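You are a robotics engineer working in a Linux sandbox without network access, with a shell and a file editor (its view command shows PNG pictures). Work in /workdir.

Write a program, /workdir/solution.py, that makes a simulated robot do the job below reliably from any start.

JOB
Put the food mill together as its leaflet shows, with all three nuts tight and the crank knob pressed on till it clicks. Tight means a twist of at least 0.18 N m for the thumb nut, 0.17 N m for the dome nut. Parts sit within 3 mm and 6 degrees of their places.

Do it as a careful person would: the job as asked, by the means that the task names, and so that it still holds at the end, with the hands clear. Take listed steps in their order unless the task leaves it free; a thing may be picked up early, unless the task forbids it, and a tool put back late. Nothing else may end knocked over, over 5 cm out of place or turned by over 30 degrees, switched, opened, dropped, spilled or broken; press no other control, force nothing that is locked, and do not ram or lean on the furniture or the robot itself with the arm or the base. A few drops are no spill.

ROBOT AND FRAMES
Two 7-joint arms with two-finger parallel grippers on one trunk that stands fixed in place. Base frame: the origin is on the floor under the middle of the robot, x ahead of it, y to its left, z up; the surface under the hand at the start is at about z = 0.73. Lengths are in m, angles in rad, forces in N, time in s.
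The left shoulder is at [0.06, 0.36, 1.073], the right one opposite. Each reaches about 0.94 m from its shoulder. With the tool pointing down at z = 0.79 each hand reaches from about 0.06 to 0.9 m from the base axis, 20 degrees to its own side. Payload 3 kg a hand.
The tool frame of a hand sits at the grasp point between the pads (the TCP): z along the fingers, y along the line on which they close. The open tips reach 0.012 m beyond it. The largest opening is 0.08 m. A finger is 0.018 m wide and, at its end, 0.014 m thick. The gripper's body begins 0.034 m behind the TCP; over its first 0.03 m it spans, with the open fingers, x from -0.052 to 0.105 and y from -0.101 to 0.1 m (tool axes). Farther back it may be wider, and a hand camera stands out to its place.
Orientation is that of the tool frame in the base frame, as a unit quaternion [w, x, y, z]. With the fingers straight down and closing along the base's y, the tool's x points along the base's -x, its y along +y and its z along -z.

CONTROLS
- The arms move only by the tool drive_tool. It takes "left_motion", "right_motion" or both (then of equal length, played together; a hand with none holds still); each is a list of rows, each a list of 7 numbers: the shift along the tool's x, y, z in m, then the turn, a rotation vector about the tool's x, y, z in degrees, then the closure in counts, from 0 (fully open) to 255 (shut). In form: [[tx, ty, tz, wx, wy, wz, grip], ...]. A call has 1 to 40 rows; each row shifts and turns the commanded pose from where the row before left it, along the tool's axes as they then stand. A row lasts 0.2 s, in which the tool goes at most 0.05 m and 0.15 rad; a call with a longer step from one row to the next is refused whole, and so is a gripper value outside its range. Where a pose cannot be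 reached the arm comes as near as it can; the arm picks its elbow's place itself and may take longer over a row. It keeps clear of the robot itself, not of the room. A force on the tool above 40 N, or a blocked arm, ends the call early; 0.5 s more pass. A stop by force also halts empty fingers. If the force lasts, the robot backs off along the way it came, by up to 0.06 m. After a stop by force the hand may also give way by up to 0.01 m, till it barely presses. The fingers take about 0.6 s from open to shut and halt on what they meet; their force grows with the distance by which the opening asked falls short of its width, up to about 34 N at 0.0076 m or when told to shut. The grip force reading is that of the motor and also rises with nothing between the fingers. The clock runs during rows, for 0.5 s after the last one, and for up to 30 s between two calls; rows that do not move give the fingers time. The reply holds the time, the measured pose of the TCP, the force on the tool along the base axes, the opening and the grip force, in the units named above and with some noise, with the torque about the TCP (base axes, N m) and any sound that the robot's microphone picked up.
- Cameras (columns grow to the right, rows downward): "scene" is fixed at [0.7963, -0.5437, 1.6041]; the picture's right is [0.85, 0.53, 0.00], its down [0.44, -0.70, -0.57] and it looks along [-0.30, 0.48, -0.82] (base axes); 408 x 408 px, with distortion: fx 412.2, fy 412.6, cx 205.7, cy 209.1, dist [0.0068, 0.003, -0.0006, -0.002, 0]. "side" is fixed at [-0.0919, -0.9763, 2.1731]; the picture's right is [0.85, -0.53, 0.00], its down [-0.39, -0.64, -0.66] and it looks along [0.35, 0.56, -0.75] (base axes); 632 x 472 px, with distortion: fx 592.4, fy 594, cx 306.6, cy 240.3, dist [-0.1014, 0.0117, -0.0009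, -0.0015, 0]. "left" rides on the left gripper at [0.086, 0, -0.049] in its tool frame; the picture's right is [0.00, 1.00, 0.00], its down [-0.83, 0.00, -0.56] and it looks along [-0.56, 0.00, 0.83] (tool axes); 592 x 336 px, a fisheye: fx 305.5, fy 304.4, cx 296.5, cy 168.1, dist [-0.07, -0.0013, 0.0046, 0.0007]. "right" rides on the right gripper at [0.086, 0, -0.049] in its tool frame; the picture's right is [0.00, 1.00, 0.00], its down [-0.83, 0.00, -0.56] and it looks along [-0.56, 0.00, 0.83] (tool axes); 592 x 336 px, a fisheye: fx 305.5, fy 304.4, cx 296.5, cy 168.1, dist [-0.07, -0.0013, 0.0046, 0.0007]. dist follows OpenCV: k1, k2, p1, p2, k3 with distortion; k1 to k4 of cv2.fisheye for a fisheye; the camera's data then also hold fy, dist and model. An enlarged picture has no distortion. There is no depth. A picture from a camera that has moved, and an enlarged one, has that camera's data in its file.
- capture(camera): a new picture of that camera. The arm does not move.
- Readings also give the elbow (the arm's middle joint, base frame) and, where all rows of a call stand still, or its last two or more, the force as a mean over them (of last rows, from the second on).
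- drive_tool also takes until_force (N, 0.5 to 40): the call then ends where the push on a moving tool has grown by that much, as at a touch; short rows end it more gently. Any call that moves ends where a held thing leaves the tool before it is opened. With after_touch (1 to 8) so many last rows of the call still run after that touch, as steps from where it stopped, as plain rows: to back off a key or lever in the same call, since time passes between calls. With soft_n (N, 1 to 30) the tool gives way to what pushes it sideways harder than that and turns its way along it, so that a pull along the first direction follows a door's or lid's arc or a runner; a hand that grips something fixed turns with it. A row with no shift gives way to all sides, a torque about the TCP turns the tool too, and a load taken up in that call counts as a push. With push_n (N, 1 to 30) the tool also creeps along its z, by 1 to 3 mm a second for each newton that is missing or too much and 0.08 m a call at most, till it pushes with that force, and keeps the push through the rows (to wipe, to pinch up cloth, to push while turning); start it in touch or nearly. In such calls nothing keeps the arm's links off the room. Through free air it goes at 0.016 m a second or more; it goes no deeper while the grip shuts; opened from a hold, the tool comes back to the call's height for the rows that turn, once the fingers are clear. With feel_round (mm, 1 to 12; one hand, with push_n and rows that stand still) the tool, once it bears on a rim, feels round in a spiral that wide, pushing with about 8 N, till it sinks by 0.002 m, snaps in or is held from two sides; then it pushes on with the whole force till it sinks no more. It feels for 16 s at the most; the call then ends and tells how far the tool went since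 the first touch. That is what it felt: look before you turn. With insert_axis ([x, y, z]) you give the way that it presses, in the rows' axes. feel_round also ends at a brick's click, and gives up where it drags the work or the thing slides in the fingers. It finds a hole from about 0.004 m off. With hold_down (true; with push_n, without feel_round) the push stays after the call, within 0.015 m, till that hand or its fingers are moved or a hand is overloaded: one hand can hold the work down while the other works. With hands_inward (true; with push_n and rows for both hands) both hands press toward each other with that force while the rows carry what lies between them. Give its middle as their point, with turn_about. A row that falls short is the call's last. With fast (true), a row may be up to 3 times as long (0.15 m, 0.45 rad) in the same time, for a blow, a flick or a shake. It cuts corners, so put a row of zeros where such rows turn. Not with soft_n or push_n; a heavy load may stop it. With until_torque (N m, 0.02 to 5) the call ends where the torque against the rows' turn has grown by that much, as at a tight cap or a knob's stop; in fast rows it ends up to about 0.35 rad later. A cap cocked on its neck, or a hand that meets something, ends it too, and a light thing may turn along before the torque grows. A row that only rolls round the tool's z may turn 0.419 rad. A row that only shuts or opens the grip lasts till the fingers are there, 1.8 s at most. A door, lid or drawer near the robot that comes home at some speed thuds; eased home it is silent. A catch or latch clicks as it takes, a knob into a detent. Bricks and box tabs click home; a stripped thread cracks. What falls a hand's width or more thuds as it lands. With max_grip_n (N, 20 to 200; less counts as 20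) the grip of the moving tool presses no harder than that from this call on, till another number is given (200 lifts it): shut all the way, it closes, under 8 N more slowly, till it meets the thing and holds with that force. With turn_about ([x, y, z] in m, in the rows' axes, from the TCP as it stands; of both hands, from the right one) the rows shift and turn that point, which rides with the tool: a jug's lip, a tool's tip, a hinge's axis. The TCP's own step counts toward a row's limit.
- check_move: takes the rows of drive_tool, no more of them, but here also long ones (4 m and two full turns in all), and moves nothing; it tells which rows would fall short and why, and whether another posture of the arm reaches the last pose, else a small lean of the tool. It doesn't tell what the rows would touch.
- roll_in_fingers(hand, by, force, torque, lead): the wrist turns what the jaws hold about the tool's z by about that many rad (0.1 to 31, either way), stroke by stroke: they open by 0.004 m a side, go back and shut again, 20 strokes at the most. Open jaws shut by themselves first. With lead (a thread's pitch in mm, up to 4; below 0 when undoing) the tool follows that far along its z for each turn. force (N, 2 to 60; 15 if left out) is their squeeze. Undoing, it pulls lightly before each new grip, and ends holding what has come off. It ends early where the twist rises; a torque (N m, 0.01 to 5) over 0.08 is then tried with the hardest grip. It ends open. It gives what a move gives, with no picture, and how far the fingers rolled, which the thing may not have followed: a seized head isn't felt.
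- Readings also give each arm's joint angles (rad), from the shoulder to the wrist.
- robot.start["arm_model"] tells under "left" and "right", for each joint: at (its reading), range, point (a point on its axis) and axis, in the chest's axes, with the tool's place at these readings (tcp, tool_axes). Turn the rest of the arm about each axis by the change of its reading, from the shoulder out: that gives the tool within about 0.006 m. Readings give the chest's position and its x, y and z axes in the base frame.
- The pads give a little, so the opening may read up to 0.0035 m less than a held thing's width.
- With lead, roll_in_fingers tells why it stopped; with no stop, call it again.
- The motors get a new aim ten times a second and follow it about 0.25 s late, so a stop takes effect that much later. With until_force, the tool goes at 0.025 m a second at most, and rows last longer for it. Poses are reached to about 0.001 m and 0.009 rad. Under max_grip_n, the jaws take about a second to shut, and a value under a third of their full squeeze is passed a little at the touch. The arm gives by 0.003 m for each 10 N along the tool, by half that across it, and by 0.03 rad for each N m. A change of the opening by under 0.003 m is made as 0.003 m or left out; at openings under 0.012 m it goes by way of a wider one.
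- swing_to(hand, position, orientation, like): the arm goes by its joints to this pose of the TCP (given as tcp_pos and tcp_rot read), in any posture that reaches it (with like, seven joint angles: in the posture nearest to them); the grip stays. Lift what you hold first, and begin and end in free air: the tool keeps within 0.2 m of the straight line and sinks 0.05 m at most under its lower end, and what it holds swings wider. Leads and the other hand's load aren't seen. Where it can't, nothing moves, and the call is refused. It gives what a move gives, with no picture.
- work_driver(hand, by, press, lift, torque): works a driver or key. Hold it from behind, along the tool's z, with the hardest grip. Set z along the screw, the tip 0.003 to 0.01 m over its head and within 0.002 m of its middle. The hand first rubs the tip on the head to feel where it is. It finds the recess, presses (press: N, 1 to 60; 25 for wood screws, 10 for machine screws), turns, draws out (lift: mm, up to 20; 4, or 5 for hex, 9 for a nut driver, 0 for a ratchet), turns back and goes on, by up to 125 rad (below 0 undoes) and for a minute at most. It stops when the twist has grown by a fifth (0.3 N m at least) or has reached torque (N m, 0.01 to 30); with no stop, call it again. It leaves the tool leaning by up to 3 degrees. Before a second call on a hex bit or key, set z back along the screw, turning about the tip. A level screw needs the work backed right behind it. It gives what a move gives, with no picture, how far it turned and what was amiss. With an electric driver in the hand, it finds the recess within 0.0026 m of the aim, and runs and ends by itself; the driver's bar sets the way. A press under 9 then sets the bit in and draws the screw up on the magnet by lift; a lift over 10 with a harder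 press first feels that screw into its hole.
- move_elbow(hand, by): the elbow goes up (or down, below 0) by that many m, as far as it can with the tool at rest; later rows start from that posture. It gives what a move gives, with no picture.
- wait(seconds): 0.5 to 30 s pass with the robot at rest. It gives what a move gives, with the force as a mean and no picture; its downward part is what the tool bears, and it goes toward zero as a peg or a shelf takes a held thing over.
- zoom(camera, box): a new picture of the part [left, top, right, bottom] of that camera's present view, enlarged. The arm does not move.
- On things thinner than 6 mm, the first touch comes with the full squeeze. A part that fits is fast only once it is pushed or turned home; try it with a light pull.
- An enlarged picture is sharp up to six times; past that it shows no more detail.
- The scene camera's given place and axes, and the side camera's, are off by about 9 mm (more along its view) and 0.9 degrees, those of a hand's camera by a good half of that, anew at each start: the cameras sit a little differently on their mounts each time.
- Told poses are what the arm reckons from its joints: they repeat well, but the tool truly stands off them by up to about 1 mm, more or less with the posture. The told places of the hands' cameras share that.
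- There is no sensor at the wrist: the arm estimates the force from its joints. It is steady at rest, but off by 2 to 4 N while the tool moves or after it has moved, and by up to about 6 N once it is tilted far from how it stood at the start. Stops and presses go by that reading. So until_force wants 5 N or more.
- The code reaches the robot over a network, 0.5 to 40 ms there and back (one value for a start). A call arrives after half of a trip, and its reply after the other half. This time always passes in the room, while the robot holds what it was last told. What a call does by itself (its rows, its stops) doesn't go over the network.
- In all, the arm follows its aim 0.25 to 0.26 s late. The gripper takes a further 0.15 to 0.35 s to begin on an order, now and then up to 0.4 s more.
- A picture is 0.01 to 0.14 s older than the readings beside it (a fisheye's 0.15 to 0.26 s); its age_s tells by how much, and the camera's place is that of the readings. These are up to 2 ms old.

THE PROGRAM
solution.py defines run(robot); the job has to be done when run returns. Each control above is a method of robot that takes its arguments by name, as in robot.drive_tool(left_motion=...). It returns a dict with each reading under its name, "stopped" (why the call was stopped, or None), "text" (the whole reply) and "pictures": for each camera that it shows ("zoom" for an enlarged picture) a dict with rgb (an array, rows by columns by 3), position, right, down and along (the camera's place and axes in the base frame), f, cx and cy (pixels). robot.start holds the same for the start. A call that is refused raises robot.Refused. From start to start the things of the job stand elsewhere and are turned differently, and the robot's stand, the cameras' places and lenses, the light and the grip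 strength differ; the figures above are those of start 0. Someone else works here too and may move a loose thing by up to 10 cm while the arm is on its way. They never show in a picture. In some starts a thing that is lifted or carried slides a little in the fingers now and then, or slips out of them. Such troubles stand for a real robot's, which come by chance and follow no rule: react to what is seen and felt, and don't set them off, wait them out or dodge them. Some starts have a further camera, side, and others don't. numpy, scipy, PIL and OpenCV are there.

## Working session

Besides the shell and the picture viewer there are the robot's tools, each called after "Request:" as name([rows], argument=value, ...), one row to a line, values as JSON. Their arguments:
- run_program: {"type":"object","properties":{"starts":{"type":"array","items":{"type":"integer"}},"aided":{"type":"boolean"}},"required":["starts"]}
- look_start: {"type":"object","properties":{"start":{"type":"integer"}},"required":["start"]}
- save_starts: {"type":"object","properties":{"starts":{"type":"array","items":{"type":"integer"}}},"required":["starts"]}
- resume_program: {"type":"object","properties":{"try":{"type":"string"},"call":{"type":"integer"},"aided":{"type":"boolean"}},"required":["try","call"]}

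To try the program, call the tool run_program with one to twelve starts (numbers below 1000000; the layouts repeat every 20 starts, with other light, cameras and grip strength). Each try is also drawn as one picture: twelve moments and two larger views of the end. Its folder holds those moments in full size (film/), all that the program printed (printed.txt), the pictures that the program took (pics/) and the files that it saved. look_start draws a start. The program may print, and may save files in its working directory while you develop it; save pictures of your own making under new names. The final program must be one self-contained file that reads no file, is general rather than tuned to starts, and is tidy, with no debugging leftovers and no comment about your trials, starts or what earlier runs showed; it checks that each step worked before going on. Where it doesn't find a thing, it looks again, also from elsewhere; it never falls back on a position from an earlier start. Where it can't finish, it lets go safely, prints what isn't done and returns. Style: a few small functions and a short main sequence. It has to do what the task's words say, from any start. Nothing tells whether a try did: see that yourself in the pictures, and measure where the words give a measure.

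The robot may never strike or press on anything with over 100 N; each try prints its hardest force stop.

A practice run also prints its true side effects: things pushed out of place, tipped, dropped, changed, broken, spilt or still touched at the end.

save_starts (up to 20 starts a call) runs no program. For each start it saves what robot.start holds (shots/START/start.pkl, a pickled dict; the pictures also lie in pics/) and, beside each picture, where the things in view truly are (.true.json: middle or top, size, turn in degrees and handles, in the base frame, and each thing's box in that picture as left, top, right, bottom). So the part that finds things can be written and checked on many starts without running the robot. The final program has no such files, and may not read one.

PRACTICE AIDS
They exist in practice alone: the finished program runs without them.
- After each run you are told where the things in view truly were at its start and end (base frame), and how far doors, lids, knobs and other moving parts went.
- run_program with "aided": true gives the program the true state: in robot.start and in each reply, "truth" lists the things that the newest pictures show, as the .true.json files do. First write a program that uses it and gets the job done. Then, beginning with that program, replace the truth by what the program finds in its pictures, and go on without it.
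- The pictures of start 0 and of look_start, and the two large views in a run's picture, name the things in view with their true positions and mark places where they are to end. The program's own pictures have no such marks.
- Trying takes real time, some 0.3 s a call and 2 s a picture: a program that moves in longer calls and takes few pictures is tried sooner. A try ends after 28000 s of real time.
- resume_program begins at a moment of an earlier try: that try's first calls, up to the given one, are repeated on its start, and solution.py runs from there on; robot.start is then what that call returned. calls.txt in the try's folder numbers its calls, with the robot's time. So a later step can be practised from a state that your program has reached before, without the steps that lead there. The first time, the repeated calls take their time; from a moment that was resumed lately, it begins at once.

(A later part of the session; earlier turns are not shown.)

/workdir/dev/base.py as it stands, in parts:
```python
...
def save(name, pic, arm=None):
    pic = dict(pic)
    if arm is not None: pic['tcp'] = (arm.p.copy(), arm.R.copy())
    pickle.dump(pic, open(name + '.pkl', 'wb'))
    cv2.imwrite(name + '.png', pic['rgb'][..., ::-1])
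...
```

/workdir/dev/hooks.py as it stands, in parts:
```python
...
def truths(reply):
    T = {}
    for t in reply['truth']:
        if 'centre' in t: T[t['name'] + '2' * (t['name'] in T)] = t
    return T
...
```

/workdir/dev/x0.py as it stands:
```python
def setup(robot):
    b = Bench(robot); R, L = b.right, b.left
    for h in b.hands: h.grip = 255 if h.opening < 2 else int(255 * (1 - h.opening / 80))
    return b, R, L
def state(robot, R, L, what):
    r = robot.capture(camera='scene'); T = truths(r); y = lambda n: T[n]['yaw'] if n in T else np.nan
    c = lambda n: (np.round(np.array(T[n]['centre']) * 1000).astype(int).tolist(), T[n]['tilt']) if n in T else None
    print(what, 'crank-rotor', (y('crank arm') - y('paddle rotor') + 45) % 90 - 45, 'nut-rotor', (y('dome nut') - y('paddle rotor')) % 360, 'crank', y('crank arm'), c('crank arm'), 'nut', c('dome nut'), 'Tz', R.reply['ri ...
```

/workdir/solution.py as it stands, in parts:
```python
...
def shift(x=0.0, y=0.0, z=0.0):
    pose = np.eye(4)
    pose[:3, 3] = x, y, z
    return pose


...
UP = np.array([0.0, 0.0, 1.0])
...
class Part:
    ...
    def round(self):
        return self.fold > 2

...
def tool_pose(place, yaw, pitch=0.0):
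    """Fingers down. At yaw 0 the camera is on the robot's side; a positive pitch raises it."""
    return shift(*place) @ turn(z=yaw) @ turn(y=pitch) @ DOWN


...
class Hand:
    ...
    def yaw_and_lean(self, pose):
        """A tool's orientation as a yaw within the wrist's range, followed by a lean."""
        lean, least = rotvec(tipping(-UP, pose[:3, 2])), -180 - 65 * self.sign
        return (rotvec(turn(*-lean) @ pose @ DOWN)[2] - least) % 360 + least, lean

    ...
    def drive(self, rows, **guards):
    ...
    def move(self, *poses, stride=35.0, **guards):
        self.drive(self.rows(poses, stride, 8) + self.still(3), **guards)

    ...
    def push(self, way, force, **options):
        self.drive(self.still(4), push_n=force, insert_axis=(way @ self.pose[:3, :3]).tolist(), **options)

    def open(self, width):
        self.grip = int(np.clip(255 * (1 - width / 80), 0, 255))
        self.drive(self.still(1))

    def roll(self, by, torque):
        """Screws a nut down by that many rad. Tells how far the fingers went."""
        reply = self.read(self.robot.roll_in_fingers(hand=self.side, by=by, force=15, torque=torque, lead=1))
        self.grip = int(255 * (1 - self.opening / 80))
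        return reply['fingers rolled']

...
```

```bash
cd /workdir && cat src/f_bench.py src/b_parts.py dev/hooks.py dev/x0.py dev/x1.py
```

```text
# ---------------------------------------------------------------- what the robot knows

class Bench:
    """The two hands, the latest survey, and the mill with the parts that are on it."""

    def __init__(self, robot):
        self.hands = self.right, self.left = Hand(robot, 'right'), Hand(robot, 'left')
        self.mill, self.fitted, self.misses = None, {hopper: np.eye(4)}, []
        self.turns = itertools.cycle((0, 10, 20))  # so that a second look is not the same as the first

    def use(self, hand):
        """Gets the other hand out of the way, and unwinds this one's shoulder, which creeps on with each trip."""
        (self.left if hand is self.right else self.right).park()
        if abs(hand.joints[0]) > 1.4 and not hand.load:
            hand.park()
        return hand

    def survey(self):
        """Looks at the whole bench from all round, for the boards and for all that stands up."""
        self.views, self.emptied, self.sighted = [], [], {}
        for hand in sorted(self.hands, key=lambda hand: hand.side):
            middle = np.array([550, 65 + 165 * self.use(hand).sign, TABLE])
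            if not hand.load:
                hand.open(80)
            for yaw in (215, 145, 75, 5, -65):
                hand.move(*hand.route(viewpoint(middle, -hand.sign * yaw, 10, 520)))
                self.views.append(hand.look(middle, 1000))
                self.views[-1].blank_out(self.screens())
        self.bare_top, self.bare_boards, self.boards = surfaces(self.views)
        cloud = point_cloud(self.views)
        by_board = cKDTree(self.boards[:, :2]).query(cloud[:, :2])[0] < 6
        self.things = cloud[cloud[:, 2] > np.where(by_board, BOARD, TABLE) + 7.5]
        dump('ring', self.views)
        if paddle_rotor not in self.fitted:  # its thin, mirroring shaft does not show in the cloud
            self.things = np.concatenate([self.things, moved(self.sightings(paddle_rotor)[0], ROTOR.points)])

    def sightings(self, part):
        if part not in self.sighted:
            self.sighted[part] = sightings(part, self.views, self.things, self.emptied)
        return self.sighted[part]

    def forget(self, part, pose):
        """Notes that the part no longer lies there."""
        self.things = self.without(part, pose)
        self.emptied.append(pose)

    def without(self, part, pose):
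        return self.things[cKDTree(moved(pose, part.shape.points)).query(self.things)[0] > 12]

    def obstacles(self, place, part=None, pose=None):
        """Points on all things near the place, except on the part at that pose."""
        points = self.without(part, pose) if part else self.things
        if self.mill is not None:
            local = moved(inv(self.mill), points)
            points = np.concatenate([points[norm(local[:, :2], axis=1) > 118], self.mill_points(part)])
        points = np.concatenate([columns(points[norm(points[:, :2] - place[:2], axis=1) < 330]), self.boards])
        return points[norm(points[:, :2] - place[:2], axis=1) < 330]

    def mill_points(self, but=None):
        return np.concatenate([moved(self.mill @ pose, part.shape.points)
                               for part, pose in self.fitted.items() if part is not but])

    def screens(self, *but):
        return [moved(self.mill @ pose, part.shape.faces) for part, pose in self.fitted.items()
                if part not in but and self.mill is not None]

    def refine_mill(self, views):
        shape = BARRED_HOPPER if cross_bar in self.fitted else HOPPER
        return refine(shape, self.mill, views, 3, 0.5, LEVEL, self.screens(hopper, cross_bar))

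    def seat(self, part):
        """Where the part belongs, as its host now stands."""
        return self.mill @ self.fitted[part.host] @ inv(part.host.seat) @ part.seat


# ---------------------------------------------------------------- looking closely

def in_the_way(obstacles, eye, place, radius):
    """How many points of other things stand between the eye and a thing of that radius at the place."""
    along = (obstacles - place) @ unit(eye - place)
    aside = norm(np.cross(obstacles - place, unit(eye - place)), axis=1)
    return ((along > radius) & (aside < 25 * (1 - along / norm(eye - place)) + 5)).sum()


def two_views(bench, hand, pose, radius, *details):
    """Pictures of the place from two sides, each followed by those of the details (place and radius)."""
    place, obstacles = pose[:3, 3], bench.obstacles(pose[:3, 3])
    options = []
    for yaw, further in grid(hand.bearing(pose) + next(bench.turns) + np.arange(-150, 181, 30), (0, 90)):
        tool = viewpoint(place, yaw, 5, (330 if radius > 45 else 210) + further)
        blocked = min(15, in_the_way(obstacles, (tool @ CAMERA)[:3, 3], place, radius))
        options.append((hand.awkward(tool) + hand.crowding(shift(z=-20) @ tool, 80, obstacles) + further / 15 + blocked, tool))
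    views, sides = [], []
    for cost, tool in sorted(options, key=lambda option: option[0]):
        if cost < 45 and all(65 < angle(tool[:3, 1], side) for side in sides) and bench.use(hand).reaches(tool):
            hand.travel(tool)
            views += [hand.look(*detail) for detail in [(place, radius), *details]]
            sides.append(tool[:3, 1])
            if len(sides) == 2:
                return views
    raise Trouble('the camera cannot get a good view')


def fit_near(part, guess, views, screens):
    """The best pose of the part near the guess, in any way that it may lie, and the share of its edges that are there."""
    poses, offsets = [guess, *rests_like(part, guess)], cube(15, 3)
    colour = tinted(part, guess, views * 2, offsets)
    rough = search(part.shape, poses[::3], views, offsets[colour > colour.max() - 0.2], 2, screens)
    tries = len(poses) if part.shape.radius < 50 else 12
    fits = [best_fit(part.shape, [placed(pose, start[:3, 3]) for pose in poses], views, cube(4.5, 1.5), tries, screens=screens)
            for start in distinct(rough, [], 5)[:3]]
    return max(fits, key=lambda fit: fit[1])


def inspect(bench, part, guess):
    """Measures how a loose part lies near the guess. Gives its pose, the share of its edges seen, and the pictures."""
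    hand = bench.right if bench.right.stretch(placed(DOWN, guess[:3, 3])) < 700 else bench.left
    views = two_views(bench, hand, guess, part.shape.radius + 20)
    pose, share = fit_near(part, guess, views, bench.screens(part) if apart(guess, bench.mill) < 220 else ())
    if part.round:
        x, y, z = pose[:3, 2]
        pose = placed(turn(z=np.degrees(np.arctan2(y, x))) @ turn(y=angle(UP, (x, y, z))), pose[:3, 3])
    note('inspect', part.name, pose, share, views, part.shape, 'tilt', angle(UP, pose[:3, 2]), guess)
    return pose, share, views


def locate(bench, part, last_seen):
    """Finds a loose part: where it was last seen, else where the survey shows it, else by a new survey."""
    def guesses():
        if last_seen is not None:
            yield last_seen
        else:
            yield from bench.sightings(part)[:2]
        bench.survey()
        yield from bench.sightings(part)[:5]

    for guess in guesses():
        with suppress(Trouble):
            pose, share, views = inspect(bench, part, guess)
            if share > 0.6 and tinted(part, pose, views * 2) > 0.5 and lowest(part.shape, pose) > TABLE - 8:
                return pose, views
    raise Trouble(f'the {part.name} is nowhere to be seen')


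def look_at_mill(bench, part):
    """Measures the hopper anew. Gives the pictures, which also show the part's seat closely."""
    for attempt in range(3):
        if attempt:
            bench.mill = None
            bench.survey()
        if bench.mill is None:
            bench.mill = bench.sightings(hopper)[0]
        detail = bench.seat(part)[:3, 3], np.clip(part.shape.radius + 12, 45, 75)
        views = two_views(bench, bench.right, bench.mill @ shift(-10, 0, 120), 140, detail)
        level = placed(tipping(bench.mill[:3, 2], UP) @ bench.mill, (*bench.mill[:2, 3], TABLE))
        steps = np.arange(-18, 19, 2)
        bench.mill = search(HOPPER, [level @ turn(z=yaw) for yaw in range(-12, 13, 2)], views[::2],
                            grid(steps, steps, (0,)), 1.5)[0][1]
        bench.mill, share = bench.refine_mill(views[::2])
        note('mill', bench.mill, share, views[::2], HOPPER)
        if share > 0.45:
            return views
    raise Trouble('the hopper is nowhere to be seen')


def look_at_seat(bench, part):
    """Measures the hopper, and the part's host if that is free to turn."""
    views = look_at_mill(bench, part)
    if not part.host.round and part.host is not hopper:
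        if (pose := measure(bench, part.host, views)) is None:
            raise Trouble(f'the {part.host.name} is not on its seat')
        bench.fitted[part.host] = inv(bench.mill) @ pose


def measure(bench, part, views):
    """The pose of a part on the mill, or None if it isn't there."""
    seat = bench.seat(part)
    yaws = [0] if part.round else np.arange(-180, 180, 4 * part.fold) / part.fold
    poses = [seat @ inv(part.seat) @ turn(z=yaw) @ part.seat for yaw in yaws]
    offsets = grid(np.arange(-3, 4, 1.5), np.arange(-3, 4, 1.5), np.arange(-4.5, part.proud + 7, 1.5))
    pose, share = best_fit(part.shape, poses, views, offsets, 3, screens=bench.screens(part))
    if part.round:
        pose = placed(tipping(seat[:3, 2], pose[:3, 2]) @ seat, pose[:3, 3])
    if part is sieve_disc:  # the mirroring wall blurs its height, but lying level it can only be on the ledge
        pose = placed(seat if angle(UP, pose[:3, 2]) < 5 else pose, (*pose[:2, 3], seat[2, 3]))
    note('measure', part.name, pose, share, views, part.shape, off_seat(bench, part, pose), inv(seat) @ pose)
    return pose if share > 0.45 and angle(seat[:3, 2], pose[:3, 2]) < 12 else None


def off_seat(bench, part, pose):
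    """How far the part at that pose is from its seat where it meets its host, in the seat's axes."""
    joint = np.array([-part.seat[0, 3] * (part is crank_arm), 0, 0])
    return moved(inv(bench.seat(part)) @ pose, joint) - joint


def in_hand(bench, hand):
    """Measures anew how the load lies in the fingers."""
    part, held = hand.load.part, hand.load.held
    view = hand.look(moved(hand.pose, (10, 0, 18)), min(part.shape.radius + 12, 70))
    hand.drive(hand.still(1))
    if abs(hand.opening - hand.load.width) > 4.5:
        raise Trouble(f'the {part.name} has slipped out of the fingers')
    poses = [hand.pose @ shift(z=7.5) @ turn(y=pitch) @ shift(z=-7.5) @ held for pitch in range(-24, 25, 6)]
    offsets = grid(np.arange(-8, 8.1), [-1, 0, 1], np.arange(-4, 12.1)) @ hand.pose[:3, :3].T
    pose, share = best_fit(part.shape, poses, [view], offsets, 3, screens=bench.screens())
    if part.round:
        pose = placed(tipping((hand.pose @ held)[:3, 2], pose[:3, 2]) @ hand.pose @ held, pose[:3, 3])
    note('in hand', part.name, pose, share, [view], part.shape, inv(hand.pose) @ pose @ inv(held), hand.opening)
    if share < 0.45:
        raise Trouble(f'the {part.name} cannot be made out in the fingers')
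    hand.load.held = inv(hand.pose) @ pose


# ---------------------------------------------------------------- the parts of the mill

def pin(radius, low, high, x=0.0, y=0.0):
    return lathe([(radius, low), (radius, high - 1.1), (radius - 1, high), (0, high)], x, y, 16)


def blade(start):
    return sheet(np.array([[moved(turn(z=start + 130.5 * part), point)
                            for point in ((12, 0, -31), (55.9, 0, 29.5 * part - 47.2))]
                           for part in np.linspace(0, 1, 25)]))


def crank_outline():
    corners = [(38.8, 2.6), (-38.5, 5.3), (-38.5, -5.3), (38.8, -2.6)]
    return [moved(shift(*corner) @ turn(z=90 * k + step), (5.6, 0, 0))[:2]
            for k, corner in enumerate(corners) for step in np.linspace(0, 90, 5)]


def leaning(*tilts, step=20):
    """Orientations of a round part with its axis at those tilts."""
    return [turn(z=way) @ turn(y=tilt) for tilt in tilts
            for way in np.linspace(0, 360, max(1, round(360 / step * np.sin(np.radians(tilt)))), endpoint=False)]


def spun(step, span=360, tilts=((0, 0),)):
    """Orientations of a part that is not round, tilted by each roll and pitch."""
    return [turn(z=yaw) @ turn(y=pitch) @ turn(x=roll) for roll, pitch in tilts for yaw in np.arange(0, span, step)]


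SQUARE = [(1, 1), (-1, 1), (-1, -1), (1, -1)]
LUGS = [block(-13.3, 13.3, side * 100.6 - 11.9, side * 100.6 + 11.9, 120, 123) for side in (-1, 1)]
STUDS = [pin(2.95, 123, 139, y=side * 100) for side in (-1, 1)]
HOPPER = Shape(lathe([(51.7, 46), (51.7, 48.3), (60.9, 48.3), (88.7, 120), (91.9, 120), (63.3, 46), (51.7, 46)], sides=64),
               block(-178.5, -105.5, -11, 11, 105.4, 115.2), *LUGS, *STUDS, spacing=3)
DISC = Shape(lathe([(0, -2.5), (59.9, -2.5), (59.9, 0), (0, 0)], sides=64),
             lathe([(8.8, 0), (8.8, 15.9), (4.8, 15.9), (3.5, 14.7), (3.5, 2)]))
ROTOR = Shape(blade(0.5), blade(180.5), block(-3.9, 3.9, -3.9, 3.9, 36, 45.9), pin(2.95, 45.9, 55),
              lathe([(0, -50), (3.2, -50), (3.2, -35), (12.3, -35), (12.3, -26.3), (6, -26.3), (6, 36), (0, 36)]))
BAR = Shape(block(-112.7, 112.7, -13.7, 13.7, -5.9, 0),
            *[lathe([(radius, -5.9), (radius, 0)], x) for radius, x in ((3.8, -100), (9.45, 0), (3.8, 100))], spacing=3)
BARRED_HOPPER = Shape(HOPPER.faces, moved(shift(z=129) @ turn(z=90), BAR.faces), spacing=3)
BUSH = Shape(lathe([(6.4, 7.5), (12.45, 7.5), (12.45, -1), (9, -1), (9, -6.5), (8, -7.5), (6.4, -7.5), (6.4, 7.5)]))
THUMB_NUT = Shape(lathe([(3.3, 7.5), (12.7, 7.5), (12.7, -3.4), (7, -3.4), (7, -7.4), (3.3, -7.4), (3.3, 7.5)]))
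CRANK = Shape(prism(crank_outline(), -9.9, 0), loft(SQUARE, [(4.27, -9.9), (4.27, 0)], -33), pin(4, 0, 20, 34.8))
DOME_NUT = Shape(lathe([(3.3, 2), (3.3, -8.5), (12.1, -8.5), (12.1, 2.2), (11.2, 2.3), (9.4, 5.6), (5.6, 7.6), (0, 8.4)]))
KNOB = Shape(lathe([(0, -1), (4.25, -1), (4.25, -21), (10.9, -21), (10.9, -0.5), (13.9, 7.2), (13.8, 16),
                    (12.6, 18.5), (9.4, 20.6), (0, 20.6)]))
RIBS = [(120, 75, 4, 45), (70, 75, 4, 45), (-5, 60, 20, 5), (-5, -60, 20, 5), (-70, 110, 20, 3), (-70, 85, 20, 4),
        (-70, 45, 20, 5)]
PARTS_BOARD = Shape(block(-165, 165, -145, 145, -10, 0), lathe([(9, 0), (9, 18), (3.6, 18)], 95, -75, 16),
                    *[block(x - dx, x + dx, y - dy, y + dy, 0, 8) for x, y, dx, dy in RIBS], spacing=3)
TABLE, BOARD = 730.0, 740.0


@dataclass(eq=False)
class Part:
    """A part and how it is handled."""
    name: str
    shape: Shape
    tint: str
    sketches: list  # the orientations in which it is first looked for
    rests: list  # the orientations that it may lie in
    seat: np.ndarray  # its pose in the hopper's frame
    host: 'Part' = None  # the part that it sits on
    holds: list = ()  # where the pads may take it to fit it, and how wide it is there
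    entry: float = 0  # how far over its seat it first meets the mill
    proud: float = 1.5  # how far over its seat it may stop when it is set on
    spare_holds: list = ()  # where else they may take it to lay it down anew
    fold: int = 12  # in how many ways it fits its seat
    skew: int = 0  # how far the hand may lean against it while fitting it
    topples: int = 40  # the tilt beyond which it does not fall back on its foot
    floors: tuple = (TABLE, BOARD + 8)  # the range of heights that its lowest edge may have

    @property
    def round(self):
        return self.fold > 2

    @property
    def small(self):
        return self.shape.radius < 30


def holds(width, x, z, step=15):
    return [(shift(x, 0, z) @ turn(z=way), width) for way in range(0, 360, step)]


def side_holds(width, x, z):
    return [(shift(x, 0, z) @ turn(x=side) @ hold, width) for side in (-90, 90) for hold, _ in holds(width, 0, 4, 180)]


ROUGH, TUMBLED = leaning(0, 50, 90, 180, step=60), leaning(*range(0, 181, 18))
hopper = Part('hopper', HOPPER, 'grey', spun(360), spun(4), np.eye(4), fold=1, floors=(TABLE + 46,))
sieve_disc = Part('sieve disc', DISC, 'grey', leaning(0, 15, step=30), leaning(0, 8, 16, 24, step=12), shift(z=51),
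                  hopper, holds(18, 0, 14), 78, skew=20)
paddle_rotor = Part('paddle rotor', ROTOR, 'grey', spun(20, 180) + spun(20, 360, [(0, 118)]),
                    spun(8, 180, grid((0, -20, 20), (0, -15, 15))) + spun(8, 360, grid((0, -10, 10), (108, 120))),
                    shift(z=102) @ turn(z=90), sieve_disc, holds(12, 0, 22), 15, fold=2, skew=20, topples=55)
cross_bar = Part('cross bar', BAR, 'red', spun(4, 180), spun(3, 180, grid((0,), (0, -5, 5))), shift(z=129) @ turn(z=90),
                 hopper, holds(28, -30, -0.8, 180) + holds(28, 30, -0.8, 180), 34, fold=2, skew=10)
bearing_bush = Part('bearing bush', BUSH, 'white', ROUGH, TUMBLED, shift(z=130), hopper, holds(25, 0, 4.6), 34)
thumb_nuts = [Part('thumb nut', THUMB_NUT, 'black', ROUGH, TUMBLED, shift(0, y, 136.5), hopper, holds(25.5, 0, 1.5),
                   10, 6.4) for y in (100, -100)]
crank_arm = Part('crank arm', CRANK, 'grey', spun(10, 360) + spun(10, 180, [(90, 0)]),
                 spun(8, 360, [*grid((0, -20, 20, -90, 90), (0, -14, 14)), (0, -28), (0, 28)]),
                 shift(33, 0, 148), paddle_rotor, holds(21, -27, -3.5, 180), 19, fold=1,
                 spare_holds=[*holds(19, -5, -3.5, 180), *holds(18, 15, -3.5, 180), *holds(8, 34.8, 11, 30),
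                              *side_holds(10, -15, -5), *side_holds(10, 10, -5)])
dome_nut = Part('dome nut', DOME_NUT, 'gold', ROUGH, TUMBLED, shift(z=156.5), paddle_rotor, holds(24.5, 0, -2.3), 9, 6.6)
crank_knob = Part('crank knob', KNOB, 'black', ROUGH, leaning(0, 65, 84, 105, 180, step=15), shift(67.8, 0, 169),
                  crank_arm, holds(28, 0, 11.5), 20, 3, topples=22)


import pickle, time
np.set_printoptions(precision=2, suppress=True, linewidth=200)
LOG, COUNT, T0, NOW = open('log.txt', 'w'), [0], time.time(), [0]
def fmt(a):
    if isinstance(a, np.ndarray) and a.shape == (4, 4): return f'{a[:3, 3]}/{rotvec(a).round(1)}'
    if isinstance(a, (float, np.floating)): return f'{a:.2f}'
    if isinstance(a, tuple): return '(' + ' '.join(map(fmt, a)) + ')'
    return str(a)
def note(*args):
    args = list(args); tag = ''
    for i, a in enumerate(args):
        if isinstance(a, list) and a and isinstance(a[0], View):
            pose, shape = args[i - 2], args[i + 1]; COUNT[0] += 1; tag = f' #{COUNT[0]}'; ims = []
            for v in a:
                im = v.rgb.copy()
                for u in v.pixels(v.edges(shape, pose)[0]): cv2.circle(im, tuple((u * 16).astype(int)), 18, (0, 255, 0), -1, cv2.LINE_AA, 4)
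                ims.append(im)
            cv2.imwrite(f'n{COUNT[0]:03d}.jpg', np.hstack(ims)[..., ::-1])
            pickle.dump(dict(args=[x for x in args if isinstance(x, (str, np.ndarray, float))], views=[vd(v) for v in a]), open(f'n{COUNT[0]:03d}.pkl', 'wb'))
            del args[i:i + 2]; break
    LOG.write(f'[{NOW[0]:.0f}] ' + ' '.join(map(fmt, args)) + tag + '\n'); LOG.flush()
def vd(v): return dict(pic=dict(rgb=v.rgb, f=v.focal, cx=v.middle[0], cy=v.middle[1]), camera=v.camera, screens=[s.astype('f4') for s in v.screens])
def say(hand, what):
    r = hand.reply; note(what, 't', r['time_s'], hand.pose[:3, 3], 'F', r[hand.side + '_force'], 'T', r[hand.side + '_ft_torque'], 'op', hand.opening, r['stopped'], '|', r['text'].split('time_s')[0][:600].replace('\n', ' '), {k: v for k, v in r.items() if not (k.startswith(('left', 'right', 'chest')) or k in ('text', 'pictures', 'truth', 'stopped', 'time_s'))})
def truths(reply):
    T = {}
    for t in reply['truth']:
        if 'centre' in t: T[t['name'] + '2' * (t['name'] in T)] = t
    return T
def dump(name, views):
    COUNT[0] += 1; pickle.dump(dict(views=[vd(v) for v in views]), open(f'{name}{COUNT[0]:03d}.pkl', 'wb')); note('dump', name, COUNT[0])
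_read = Hand.read
def _logged_read(self, reply):
    NOW[0] = reply['time_s']; self.reply = reply
    if reply.get('heard'): note('HEARD', reply['heard'])
    return _read(self, reply)
Hand.read = _logged_read
PARTS = [hopper] + [p for p, _ in STEPS]
_plan = plan
def plan(bench, part, pose):
    COUNT[0] += 1; t = time.process_time()
    pickle.dump(dict(things=bench.things.astype('f4'), boards=bench.boards.astype('f4'), top=bench.bare_top.astype('f4'), bare=bench.bare_boards.astype('f4'), mill=bench.mill, fitted={PARTS.index(p): v for p, v in bench.fitted.items()}, part=PARTS.index(part), pose=pose), open(f'plan{COUNT[0]:03d}.pkl', 'wb'))
    try: return _plan(bench, part, pose)
    finally: note('planned', COUNT[0], time.process_time() - t)
def setup(robot):
    b = Bench(robot); R, L = b.right, b.left
    for h in b.hands: h.grip = 255 if h.opening < 2 else int(255 * (1 - h.opening / 80))
    return b, R, L
def state(robot, R, L, what):
    r = robot.capture(camera='scene'); T = truths(r); y = lambda n: T[n]['yaw'] if n in T else np.nan
    c = lambda n: (np.round(np.array(T[n]['centre']) * 1000).astype(int).tolist(), T[n]['tilt']) if n in T else None
    print(what, 'crank-rotor', (y('crank arm') - y('paddle rotor') + 45) % 90 - 45, 'nut-rotor', (y('dome nut') - y('paddle rotor')) % 360, 'crank', y('crank arm'), c('crank arm'), 'nut', c('dome nut'), 'Tz', R.reply['right_ft_torque'][2], 'FL', R.reply['left_force'], 'yaw %.1f' % R.yaw_and_lean(R.pose)[0], (R.stopped or '')[:40])
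def run(robot):
    b, R, L = setup(robot); state(robot, R, L, 'start')
    stop = L.pose.copy(); L.move(stop @ shift(z=-60), stride=12)
    place = R.pose[:3, 3].copy(); yaw = R.yaw_and_lean(R.pose)[0]
    R.open(0); state(robot, R, L, 'gripped')
    for k in range(5):
        yaw -= 10.3; R.move(tool_pose(place, yaw)); state(robot, R, L, 'cw')
    L.move(stop, stride=5, until_force=9)
    for k in range(20):
        yaw += 8 if k < 1 else 3.3; R.move(tool_pose(place, yaw)); state(robot, R, L, 'ccw')
```

```bash
cd /workdir && ls runs | tail -20; sed -n 495,560p runs/027_start70/calls.txt | cut -c1-200; cat runs/027_start70/printed.txt | tail -20 | cut -c1-300
```

```text
023_start3
023_start5
023_start6
023_start7
023_start8
024_start12
025_start12
026_start60
026_start61
026_start62
026_start63
026_start64
026_start65
026_start66
026_start67
026_start68
026_start69
027_start70
027_start71
028_start70
495 1699.0 s drive_tool
496 1705.9 s roll_in_fingers
497 1708.6 s drive_tool
498 1724.4 s roll_in_fingers
499 1726.1 s drive_tool
500 1733.1 s roll_in_fingers
501 1735.8 s drive_tool
502 1742.7 s roll_in_fingers
503 1745.5 s drive_tool
504 1752.4 s roll_in_fingers
505 1755.1 s drive_tool
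506 1762.1 s roll_in_fingers
507 1764.8 s drive_tool
508 1771.7 s roll_in_fingers
509 1774.5 s drive_tool
510 1781.4 s roll_in_fingers
511 1784.1 s drive_tool
512 1799.4 s roll_in_fingers
513 1801.1 s drive_tool
514 1808.0 s roll_in_fingers
515 1810.8 s drive_tool
516 1817.7 s roll_in_fingers
517 1820.4 s drive_tool
518 1827.4 s roll_in_fingers
519 1830.1 s drive_tool
520 1846.3 s roll_in_fingers
521 1848.4 s drive_tool
522 1857.0 s roll_in_fingers
523 1859.8 s drive_tool
524 1874.7 s roll_in_fingers
525 1876.0 s drive_tool
526 1892.9 s roll_in_fingers
527 1896.0 s drive_tool
528 1902.8 s drive_tool
529 1908.5 s swing_to
530 1909.8 s drive_tool
531 1911.0 s drive_tool
532 1915.9 s drive_tool
533 1917.0 s drive_tool
534 1919.1 s drive_tool
535 1919.3 s check_move
536 1921.8 s drive_tool
537 1921.9 s zoom
538 1921.9 s zoom
539 1925.1 s drive_tool
540 1930.0 s swing_to
541 1930.0 s check_move
542 1934.4 s drive_tool
543 1934.4 s zoom
544 1934.5 s zoom
545 1936.4 s check_move
546 1940.1 s drive_tool
547 1940.1 s zoom
548 1940.2 s zoom
549 1940.3 s check_move
550 1944.4 s drive_tool
551 1944.4 s zoom
552 1944.5 s zoom
553 1959.0 s check_move
554 1963.0 s drive_tool
555 1963.0 s zoom
556 1963.0 s check_move
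557 1968.0 s drive_tool
558 1968.0 s zoom
559 1974.8 s check_move
560 1978.8 s check_move
The food mill is assembled.
```

```bash
cd /workdir && grep -n "" runs/027_start70/log.txt | sed -n '/dome nut/,$p' | cut -c1-190 | grep -v "parked\|planned" | awk 'NR<16 || NR>50'; grep -n roll_in runs/027_start70/calls.txt | sed -n '1,200p' | awk -F: '{printf "%s ", $1}'; echo; sed -n '432,452p;575,620p' runs/027_start70/calls.txt | tr '\n' ';'
```

```text
125:[1162] sightings dome nut [(0.87, 281, 85, 745), (0.19, 615, -431, 741)]
126:[1180] inspect dome nut [280.43  85.65 737.94]/[ 65.4 166.1  -0.9] 0.88 tilt 178.41 [280.97  84.98 745.15]/[ -1.8   2.1 -24.2] #67
127:[1180] plan lay right 200.10 8.44 156 24.50 (151.92 [10.2  20.02  0.  ]) 0
129:[1197] pregrasp dome nut [280.34  85.69 737.98]/[106.1 144.7  -1.1] 0.93 [-0.1   0.04  0.05] [ 1.05 -0.21  0.57] #69
130:[1203] at grasp [ 0.37 -0.32 -0.9 ]/[ 0.1  0.2 -0. ]
131:[1207] in hand dome nut [279.68  85.87 767.54]/[ 65.7 167.    0. ] 1.00 [-0.   -0.37 -0.  ]/[ 0.2 -0.9 -0.1] 24.10 #70
132:[1222] stopped right [387.9  23.9 759.1]/[  33.5 -126.4   15.6] stopped in row 16 (right hand): the force on the tool changed by as much as was asked; the
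133:[1222] laid [380.73  19.74 752.63]/[125.9  16.4 -86.8] [ 0.16 -0.66  0.46] (30.00 [-25.   43.3   0. ])
134:[1236] inspect dome nut [385.08  22.33 750.88]/[ 110.2   29.  -111.1] 0.91 tilt 89.56 [380.73  19.74 752.63]/[125.9  16.4 -86.8] #71
135:[1236] plan lay right 54.11 5.77 60 24.50 (29.53 [ 14.57 -25.72   0.  ]) 0
137:[1256] pregrasp dome nut [384.98  22.56 751.57]/[106.8   8.9 -97.5] 0.80 [-0.1   0.23  0.7 ] [-1.93 -1.07  0.83] #73
138:[1261] at grasp [0.39 0.1  0.44]/[ 0.4 -0.2 -0.1]
139:[1265] in hand dome nut [383.15  21.8  781.58]/[ 102.2   32.5 -111.3] 0.83 [ 2.1   0.01 -0.63]/[-2.8  4.3 -4.8] 24.10 #74
140:[1278] stopped right [386.2  24.3 754.8]/[  34.1 -126.4   15.9] stopped in row 15 (right hand): the force on the tool changed by as much as was asked; the
141:[1278] laid [380.45  21.04 754.69]/[   5.1    9.3 -149.4] [0.42 0.96 1.28] (30.00 [-25.   43.3   0. ])
178:[1564] rolled 17.91 [-0.27  0.03  0.09] None
179:[1582] rolled 18.90 [-0.87  1.63  0.49] None
180:[1590] rolled 19.90 [-0.37 -0.37  0.19] None
181:[1600] rolled 20.89 [ 0.03 -0.37 -0.51] None
182:[1609] rolled 21.89 [-0.07 -0.47  0.79] None
183:[1618] rolled 22.89 [-0.27  0.13 -0.71] None
184:[1629] rolled 23.88 [-0.57 -0.27  0.39] None
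185:[1648] rolled 24.88 [-0.07  0.93  0.49] None
186:[1656] rolled 25.87 [-0.47 -0.27  0.29] None
187:[1667] rolled 26.87 [-0.27 -0.07 -0.11] None
188:[1676] rolled 27.86 [-0.37 -0.37  0.49] None
189:[1687] rolled 28.86 [-1.17 -0.77 -0.21] None
190:[1696] rolled 29.85 [ 0.03 -0.27 -0.01] None
191:[1706] rolled 30.85 [-0.57  0.23 -0.41] None
192:[1724] rolled 31.84 [-0.37 -0.77  0.79] None
193:[1733] rolled 32.84 [-0.17 -0.37 -0.41] None
194:[1743] rolled 33.83 [-0.17  0.63  0.29] None
195:[1752] rolled 34.83 [-0.17 -0.47  0.09] None
196:[1762] rolled 35.82 [ 0.13  0.43 -0.51] None
197:[1772] rolled 36.81 [-0.67 -0.37  0.79] None
198:[1781] rolled 37.81 [-0.47 -0.27  0.19] None
199:[1799] rolled 38.80 [0.73 0.63 0.49] None
200:[1808] rolled 39.80 [-0.27  0.13 -0.41] None
201:[1818] rolled 40.79 [-0.87 -0.17  0.29] None
202:[1827] rolled 41.79 [-0.27  0.13  0.09] None
203:[1846] rolled 42.78 [-0.77  0.43 -0.21] None
204:[1857] rolled 43.78 [-1.87 -1.17 -0.21] None
205:[1875] rolled 44.36 [ 0.53 -0.97  0.29] the twist at the wrist rose to the torque asked for
206:[1893] last 0.91 None
209:[1934] mill [ 514.67 -229.7   730.  ]/[0.  0.  1.6] 0.80 #81
210:[1934] measure dome nut [ 517.3  -229.62  886.4 ]/[0.4 0.1 1.1] 0.77 [0.29 0.02 0.76] [0.29 0.02 0.76]/[ 0.4 -1.1  0. ] #82
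211:[1944] mill [ 514.6  -229.61  729.94]/[-0.   0.   1.5] 0.82 #83
212:[1944] measure crank arm [ 550.11 -228.57  876.81]/[-0.   1.8  1.9] 0.86 [ 0.37 -0.1   0.74] [0.37 0.31 0.37]/[-0.1  0.6  0.7] #84
213:[1944] sightings crank knob [(0.92, 427, -16, 752), (0.39, 203, 437, 758), (0.37, 222, 379, 751), (0.35, 696, -229, 763)]
214:[1968] inspect crank knob [426.65 -16.6  752.42]/[ 119.2    3.2 -131.8] 0.98 tilt 84.23 [427.1  -16.48 751.84]/[-111.7  -20.2  125.6] #85
215:[1968] plan lay right 54.65 6.32 54 28 (3.05 [  1.61 -30.19   0.  ]) 0
217:[1985] pregrasp crank knob [426.66 -16.56 752.42]/[ 120.5    5.9 -133.2] 0.94 [ 0.01  0.03 -0.  ] [ 0.13  0.02 -0.01] #87
218:[1991] at grasp [0.07 0.18 0.02]/[ 0.3 -0.  -0. ]
219:[1995] in hand crank knob [427.05 -16.34 780.69]/[ 116.6    1.9 -135. ] 1.00 [-0.79  0.27  0.75]/[0.6 2.6 0.8] 26.50 #88
220:[2009] stopped right [363.4 -14.4 778.1]/[  66.7 -115.4   31.2] stopped in row 16 (right hand): the force on the tool changed by as much as was asked; the
221:[2009] laid [360.62 -19.42 760.94]/[   1.8   -0.1 -120.3] [ 0.69  0.65 -0.37] (60.00 [-43.3  25.    0. ])
222:[2022] inspect crank knob [362.13 -16.48 760.4 ]/[-0.   0.  82.7] 0.98 tilt 0.01 [360.62 -19.42 760.94]/[   1.8   -0.1 -120.3] #89
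223:[2022] plan fit right 0.35 0.15 0 28 (52.66 [-0.01  0.    0.  ]) 0
225:[2038] pregrasp crank knob [362.11 -16.48 760.45]/[-0.   0.  78.7] 0.99 [-0.01  0.    0.05] [-0.14 -0.14  0.27] #91
226:[2044] at grasp [0.07 0.22 0.55]/[ 0.4 -0.2  0.1]
227:[2048] in hand crank knob [361.91 -16.8  790.51]/[-0.1 -0.5 82.7] 1.00 [ 0.52  0.15 -0.26]/[ 0.1 -0.5  0. ] 26.50 #92
228:[2053] in hand crank knob [ 587.24 -226.66  936.42]/[ 0.8  1.7 61.9] 0.99 [ 0.01 -0.13  0.12]/[-0.1 -0.2  0. ] 26.50 #93
229:[2053] hover [ 514.84 -229.6   728.99]/[-0.   0.   1.6] 0.95 [ 0.23 -0.   -0.95]/[-0.  0.  0.] #94
230:[2060] down 0 [ 0.6  -0.5  -0.68]/[0.1 0.  0.2]
231:[2061] pressed 12 [ 588.  -226.2  913.3]/[  49.  -171.1    0.2] False
232:[2063] HEARD snap
233:[2063] pressed 15 [ 588.7 -226.1  912.1]/[  48.7 -171.1   -0. ] True
234:[2076] mill [ 514.61 -229.83  730.01]/[-0.   0.   1.5] 0.80 #95
235:[2076] measure crank knob [ 587.1  -226.28  894.87]/[-0.4  3.2  1.8] 0.96 [ 1.66  1.31 -1.86] [ 1.66  1.31 -1.86]/[-0.3  1.4  0. ] #96
200 202 204 206 208 210 212 214 216 274 276 278 280 282 284 286 288 290 436 438 440 442 444 446 448 450 452 454 456 458 460 462 464 466 468 470 472 474 476 478 480 482 484 486 488 490 492 494 496 498 500 502 504 506 508 510 512 514 516 518 520 522 524 526 
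432 1354.1 s drive_tool;433 1355.7 s drive_tool;434 1361.9 s drive_tool;435 1367.7 s drive_tool;436 1382.5 s roll_in_fingers;437 1384.2 s drive_tool;438 1391.1 s roll_in_fingers;439 1393.8 s drive_tool;440 1400.8 s roll_in_fingers;441 1403.5 s drive_tool;442 1410.5 s roll_in_fingers;443 1413.2 s drive_tool;444 1420.1 s roll_in_fingers;445 1422.8 s drive_tool;446 1429.8 s roll_in_fingers;447 1432.5 s drive_tool;448 1448.5 s roll_in_fingers;449 1450.2 s drive_tool;450 1456.9 s roll_in_fingers;451 1459.6 s drive_tool;452 1467.1 s roll_in_fingers;575 2013.4 s drive_tool;576 2013.6 s check_move;577 2017.6 s drive_tool;578 2017.6 s zoom;579 2017.7 s check_move;580 2022.3 s drive_tool;581 2022.3 s zoom;582 2032.7 s check_move;583 2032.7 s check_move;584 2033.4 s drive_tool;585 2038.2 s drive_tool;586 2038.2 s zoom;587 2040.4 s drive_tool;588 2043.7 s drive_tool;589 2044.8 s drive_tool;590 2047.2 s drive_tool;591 2047.2 s zoom;592 2048.0 s drive_tool;593 2052.6 s drive_tool;594 2052.6 s zoom;595 2053.3 s drive_tool;596 2053.6 s zoom;597 2056.2 s drive_tool;598 2060.1 s drive_tool;599 2061.4 s drive_tool;600 2062.7 s drive_tool;601 2064.1 s drive_tool;602 2065.4 s drive_tool;603 2067.1 s drive_tool;604 2068.7 s drive_tool;605 2068.9 s check_move;606 2071.6 s drive_tool;607 2071.6 s zoom;608 2071.7 s zoom;609 2071.7 s check_move;610 2075.8 s drive_tool;611 2075.8 s zoom;612 2075.9 s zoom;613 2082.1 s drive_tool;614 2083.6 s swing_to;
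```

```bash
cd /workdir && cat > dev/x1.py <<'EOF'
def run(robot):
    b, R, L = setup(robot); state(robot, R, L, 'start')
    stop = L.pose.copy(); L.move(stop @ shift(z=-110), stride=12); L.move(shift(z=100, y=100) @ L.pose)
    place = R.pose[:3, 3].copy(); yaw = R.yaw_and_lean(R.pose)[0]
    for force in (4, 8, 12, 16, 20, 25):
        R.move(tool_pose(R.pose[:3, 3], 130))
        R.open(0); state(robot, R, L, 'gripped')
        R.push(-UP, force)
        R.drive([[0, 0, 0, 0, 0, 15, 255]] * 8, push_n=force); state(robot, R, L, f'push {force} z {R.pose[:3, 3] - place}')
        R.open(37)
        R.move(tool_pose(place, R.yaw_and_lean(R.pose)[0]))
EOF
cat src/*.py dev/hooks.py dev/x0.py dev/x1.py > solution.py
```

```text
(no output)
```

Request:
resume_program(try="027_start70", call=435, aided=true)

```text
start 70: the program ran to its end; ended at 1444 s after 51 calls; force stops 0; side effects: none; picture: runs/029_start70/film.png
truly, at the start (base frame, m): mill hopper middle [0.477, -0.231, 0.799], turned -90.0 degrees; sieve disc middle [0.575, 0.125, 0.757], turned 90.0 degrees; paddle rotor middle [0.561, 0.002, 0.791], turned -170.0 degrees; cross bar middle [0.475, 0.05, 0.751], turned -90.0 degrees; bearing bush middle [0.421, -0.087, 0.747], turned 101.0 degrees; crank arm middle [0.389, 0.071, 0.758], turned 133.0 degrees; thumb nut middle [0.294, 0.172, 0.737], turned -133.0 degrees; thumb nut middle [0.433, 0.203, 0.742], turned 1.0 degrees; dome nut middle [0.28, 0.086, 0.738], turned 26.0 degrees; crank knob middle [0.427, -0.017, 0.753], turned -55.0 degrees; shaker beaker middle [0.53, 0.27, 0.796], turned -90.0 degrees; gravy shaker leaflet middle [0.844, 0.27, 0.863], turned -90.0 degrees; food mill leaflet middle [0.777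, -0.272, 0.863], turned -95.0 degrees; sealing ring middle [0.427, 0.275, 0.75], turned 90.0 degrees; tea towel middle [0.438, -0.529, 0.759], its own corners [[0.587, -0.484, 0.737], [0.45, -0.507, 0.737], [0.318, -0.603, 0.748], [0.409, -0.542, 0.788]], 19% lying open; wooden tray middle [0.46, -0.505, 0.747], turned -90.0 degrees
truly, at the end (base frame, m): mill hopper middle [0.477, -0.231, 0.799], turned -90.0 degrees; sieve disc middle [0.513, -0.231, 0.787], turned 64.0 degrees; paddle rotor middle [0.512, -0.231, 0.835], turned -60.0 degrees; cross bar middle [0.513, -0.232, 0.856], turned -90.0 degrees; bearing bush middle [0.512, -0.232, 0.86], turned 116.0 degrees; crank arm middle [0.481, -0.249, 0.88], turned -150.0 degrees; thumb nut middle [0.512, -0.131, 0.866], turned 79.0 degrees; thumb nut middle [0.512, -0.331, 0.866], turned -93.0 degrees; dome nut middle [0.511, -0.232, 0.892], turned 10.0 degrees; crank knob middle [0.427, -0.017, 0.753], turned -55.0 degrees; food mill leaflet middle [0.777, -0.272, 0.863], turned -95.0 degrees; wooden tray middle [0.46, -0.505, 0.747], turned -90.0 degrees; mill parts board middle [0.48, 0.05, 0.744], turned -90.0 degrees; tea towel middle [0.438, -0.529, 0.759], its own corners [[0.587, -0.484, 0.737], [0.45, -0.507, 0.737], [0.318, -0.603, 0.748], [0.409, -0.542, 0.788]], 19% lying open; shaker beaker middle [0.53, 0.27, 0.796], turned -90.0 degrees; sealing ring middle [0.427, 0.275, 0.75], turned 90.0 degrees
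start crank-rotor 0.0 nut-rotor 235.0 crank -1.0 ([549, -232, 879], 9) nut ([515, -231, 893], 3) Tz -0.08 FL [-2.0, 1.0, 2.0] yaw 155.4 
gripped crank-rotor 0.0 nut-rotor 235.0 crank -1.0 ([549, -231, 880], 8) nut ([515, -232, 893], 2) Tz 0.03 FL [-0.8, 0.3, 2.7] yaw 129.9 
push 4 z [-0.4 -0.1 -0.7] crank-rotor 0.0 nut-rotor 236.0 crank -122.0 ([497, -261, 882], 7) nut ([515, -231, 893], 1) Tz 0.05 FL [-0.9, 0.2, 2.8] yaw 10.3 
gripped crank-rotor -1.0 nut-rotor 229.0 crank -52.0 ([537, -258, 880], 8) nut ([516, -231, 893], 2) Tz -0.05 FL [-1.1, 0.5, 2.6] yaw 130.3 
push 8 z [ 0.  -0.8 -2.1] crank-rotor -2.0 nut-rotor 201.0 crank -144.0 ([488, -253, 882], 7) nut ([516, -232, 893], 2) Tz -0.06 FL [-1.0, 0.6, 2.7] yaw 10.3 
gripped crank-rotor -1.0 nut-rotor 194.0 crank -53.0 ([536, -258, 881], 7) nut ([515, -231, 893], 2) Tz -0.04 FL [-0.8, 1.1, 2.8] yaw 130.1 
push 12 z [ 0.5 -0.4 -4.1] crank-rotor -5.0 nut-rotor 171.0 crank -153.0 ([485, -246, 884], 1) nut ([516, -231, 893], 2) Tz -0.04 FL [-0.7, 1.1, 2.6] yaw 10.3 
gripped crank-rotor 0.0 nut-rotor 165.0 crank -54.0 ([536, -259, 880], 7) nut ([515, -231, 893], 1) Tz -0.11 FL [-0.9, 1.1, 2.7] yaw 129.4 
push 16 z [ 0.6  0.3 -6.1] crank-rotor -7.0 nut-rotor 140.0 crank -155.0 ([484, -245, 884], 0) nut ([515, -231, 893], 2) Tz 0.14 FL [-1.0, 1.1, 2.7] yaw 10.0 
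gripped crank-rotor -1.0 nut-rotor 132.0 crank -53.0 ([536, -258, 881], 7) nut ([515, -231, 893], 2) Tz 0.05 FL [-1.2, 1.5, 3.0] yaw 129.8 
push 20 z [ 1.   0.1 -7.6] crank-rotor -6.0 nut-rotor 106.0 crank -153.0 ([485, -246, 884], 1) nut ([515, -231, 892], 2) Tz 0.01 FL [-1.2, 1.4, 3.0] yaw 10.0 
gripped crank-rotor 0.0 nut-rotor 93.0 crank -52.0 ([536, -259, 880], 7) nut ([515, -231, 893], 1) Tz -0.08 FL [-0.9, 1.5, 2.9] yaw 129.7 
push 25 z [  1.5   0.5 -10. ] crank-rotor -5.0 nut-rotor 69.0 crank -154.0 ([485, -245, 885], 1) nut ([515, -231, 892], 1) Tz 0.09 FL [-0.8, 1.6, 2.8] yaw 10.0
```

```bash
cd /workdir && ls runs/029_start70 runs/029_start70/film runs/029_start70/pics | head -60; tail -52 runs/029_start70/calls.txt | head -22 | tr '\n' ';'; cat runs/029_start70/log.txt | head
```

```text
runs/029_start70:
calls.txt
film
film.png
log.txt
pics
printed.txt
solution.py

runs/029_start70/film:
00_0s.png
01_42s.png
02_148s.png
03_231s.png
04_410s.png
05_613s.png
06_982s.png
07_1356s.png
08_1389s.png
09_1404s.png
10_1428s.png
11_1444s.png

runs/029_start70/pics:
485_scene.json
485_scene.png
490_scene.json
490_scene.png
493_scene.json
493_scene.png
498_scene.json
498_scene.png
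501_scene.json
501_scene.png
506_scene.json
506_scene.png
509_scene.json
509_scene.png
514_scene.json
514_scene.png
517_scene.json
517_scene.png
522_scene.json
522_scene.png
525_scene.json
525_scene.png
530_scene.json
530_scene.png
533_scene.json
533_scene.png
435 1367.7 s drive_tool;436 1367.7 s capture;437 1370.8 s drive_tool;438 1373.2 s drive_tool;439 1375.1 s drive_tool;440 1376.4 s drive_tool;441 1376.5 s capture;442 1377.8 s drive_tool;443 1379.9 s drive_tool;444 1379.9 s capture;445 1381.9 s drive_tool;446 1383.2 s drive_tool;447 1387.5 s drive_tool;448 1388.7 s drive_tool;449 1388.7 s capture;450 1390.0 s drive_tool;451 1392.1 s drive_tool;452 1392.1 s capture;453 1393.5 s drive_tool;454 1394.8 s drive_tool;455 1399.2 s drive_tool;456 1400.3 s drive_tool;
```

```bash
cd /workdir && python -c "
from PIL import Image
import numpy as np
fs=['runs/029_start70/film/%s.png'%n for n in ('08_1389s','09_1404s','11_1444s')]
ims=[Image.open(f).convert('RGB') for f in fs]; print([i.size for i in ims])
w=sum(i.size[0] for i in ims); o=Image.new('RGB',(w,ims[0].size[1])); x=0
for i in ims: o.paste(i,(x,0)); x+=i.size[0]
o.thumbnail((1500,600)); o.save('a.png')"
```

```text
[(640, 400), (640, 400), (640, 400)]
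```

View /workdir/a.png

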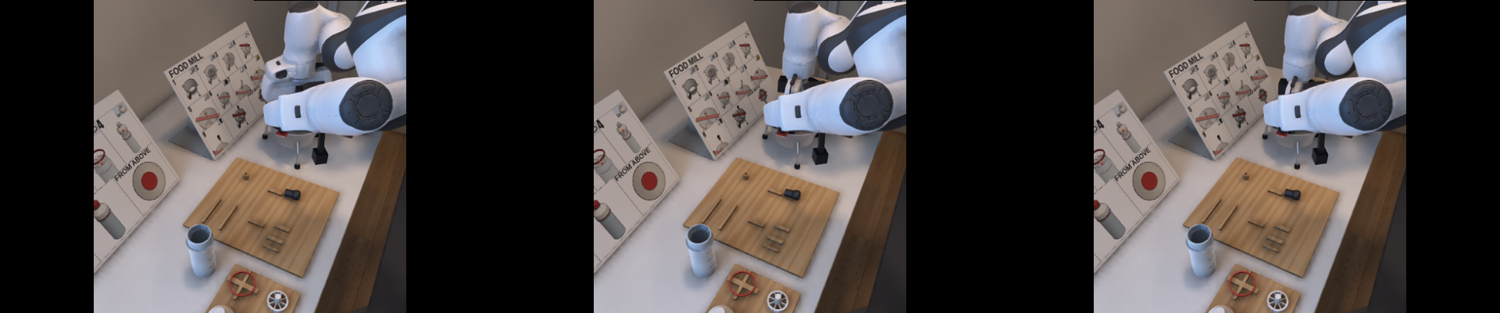

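```bash
cd /workdir && cat > dev/x1.py <<'EOF'
def st(robot, R, L, what):
    T = truths(robot.capture(camera='scene')); y = lambda n: T[n]['yaw'] if n in T else np.nan
    z = lambda n: (round(T[n]['centre'][2] * 1000), T[n]['tilt']) if n in T else None
    print(what, 'c-r', (y('crank arm') - y('paddle rotor') + 45) % 90 - 45, 'n-r', (y('dome nut') - y('paddle rotor')) % 360, 'crank', y('crank arm'), z('crank arm'), 'nut', z('dome nut'), 'Tz', R.reply['right_ft_torque'][2], (R.stopped or '')[:30])
def run(robot):
    b, R, L = setup(robot); tool = R.pose.copy(); place = tool[:3, 3]; yaw = R.yaw_and_lean(tool)[0]
    for k in range(33):
        R.roll(1, 0.21)
        if k % 8 == 0: st(robot, R, L, f'roll {k}')
        R.move(tool)
    st(robot, R, L, 'rolled')
    for k in range(14):
        R.open(0); R.push(-UP, 9)
        R.drive([[0, 0, 0, 0, 0, 9.5, 255]] * 6, push_n=9, until_torque=0.2); st(robot, R, L, f'push {k} dz {R.pose[2, 3] - place[2]:.1f}')
        stopped = R.stopped
        R.open(37); R.move(tool)
        if stopped: break
    st(robot, R, L, 'open')
    for k in range(12):
        R.roll(1, 0.21); stopped = R.stopped; st(robot, R, L, f'roll'); R.move(tool)
        if stopped: break
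    R.roll(0.9, 0.3); st(robot, R, L, 'last')
EOF
cat src/*.py dev/hooks.py dev/x0.py dev/x1.py > solution.py
```

```text
(no output)
```

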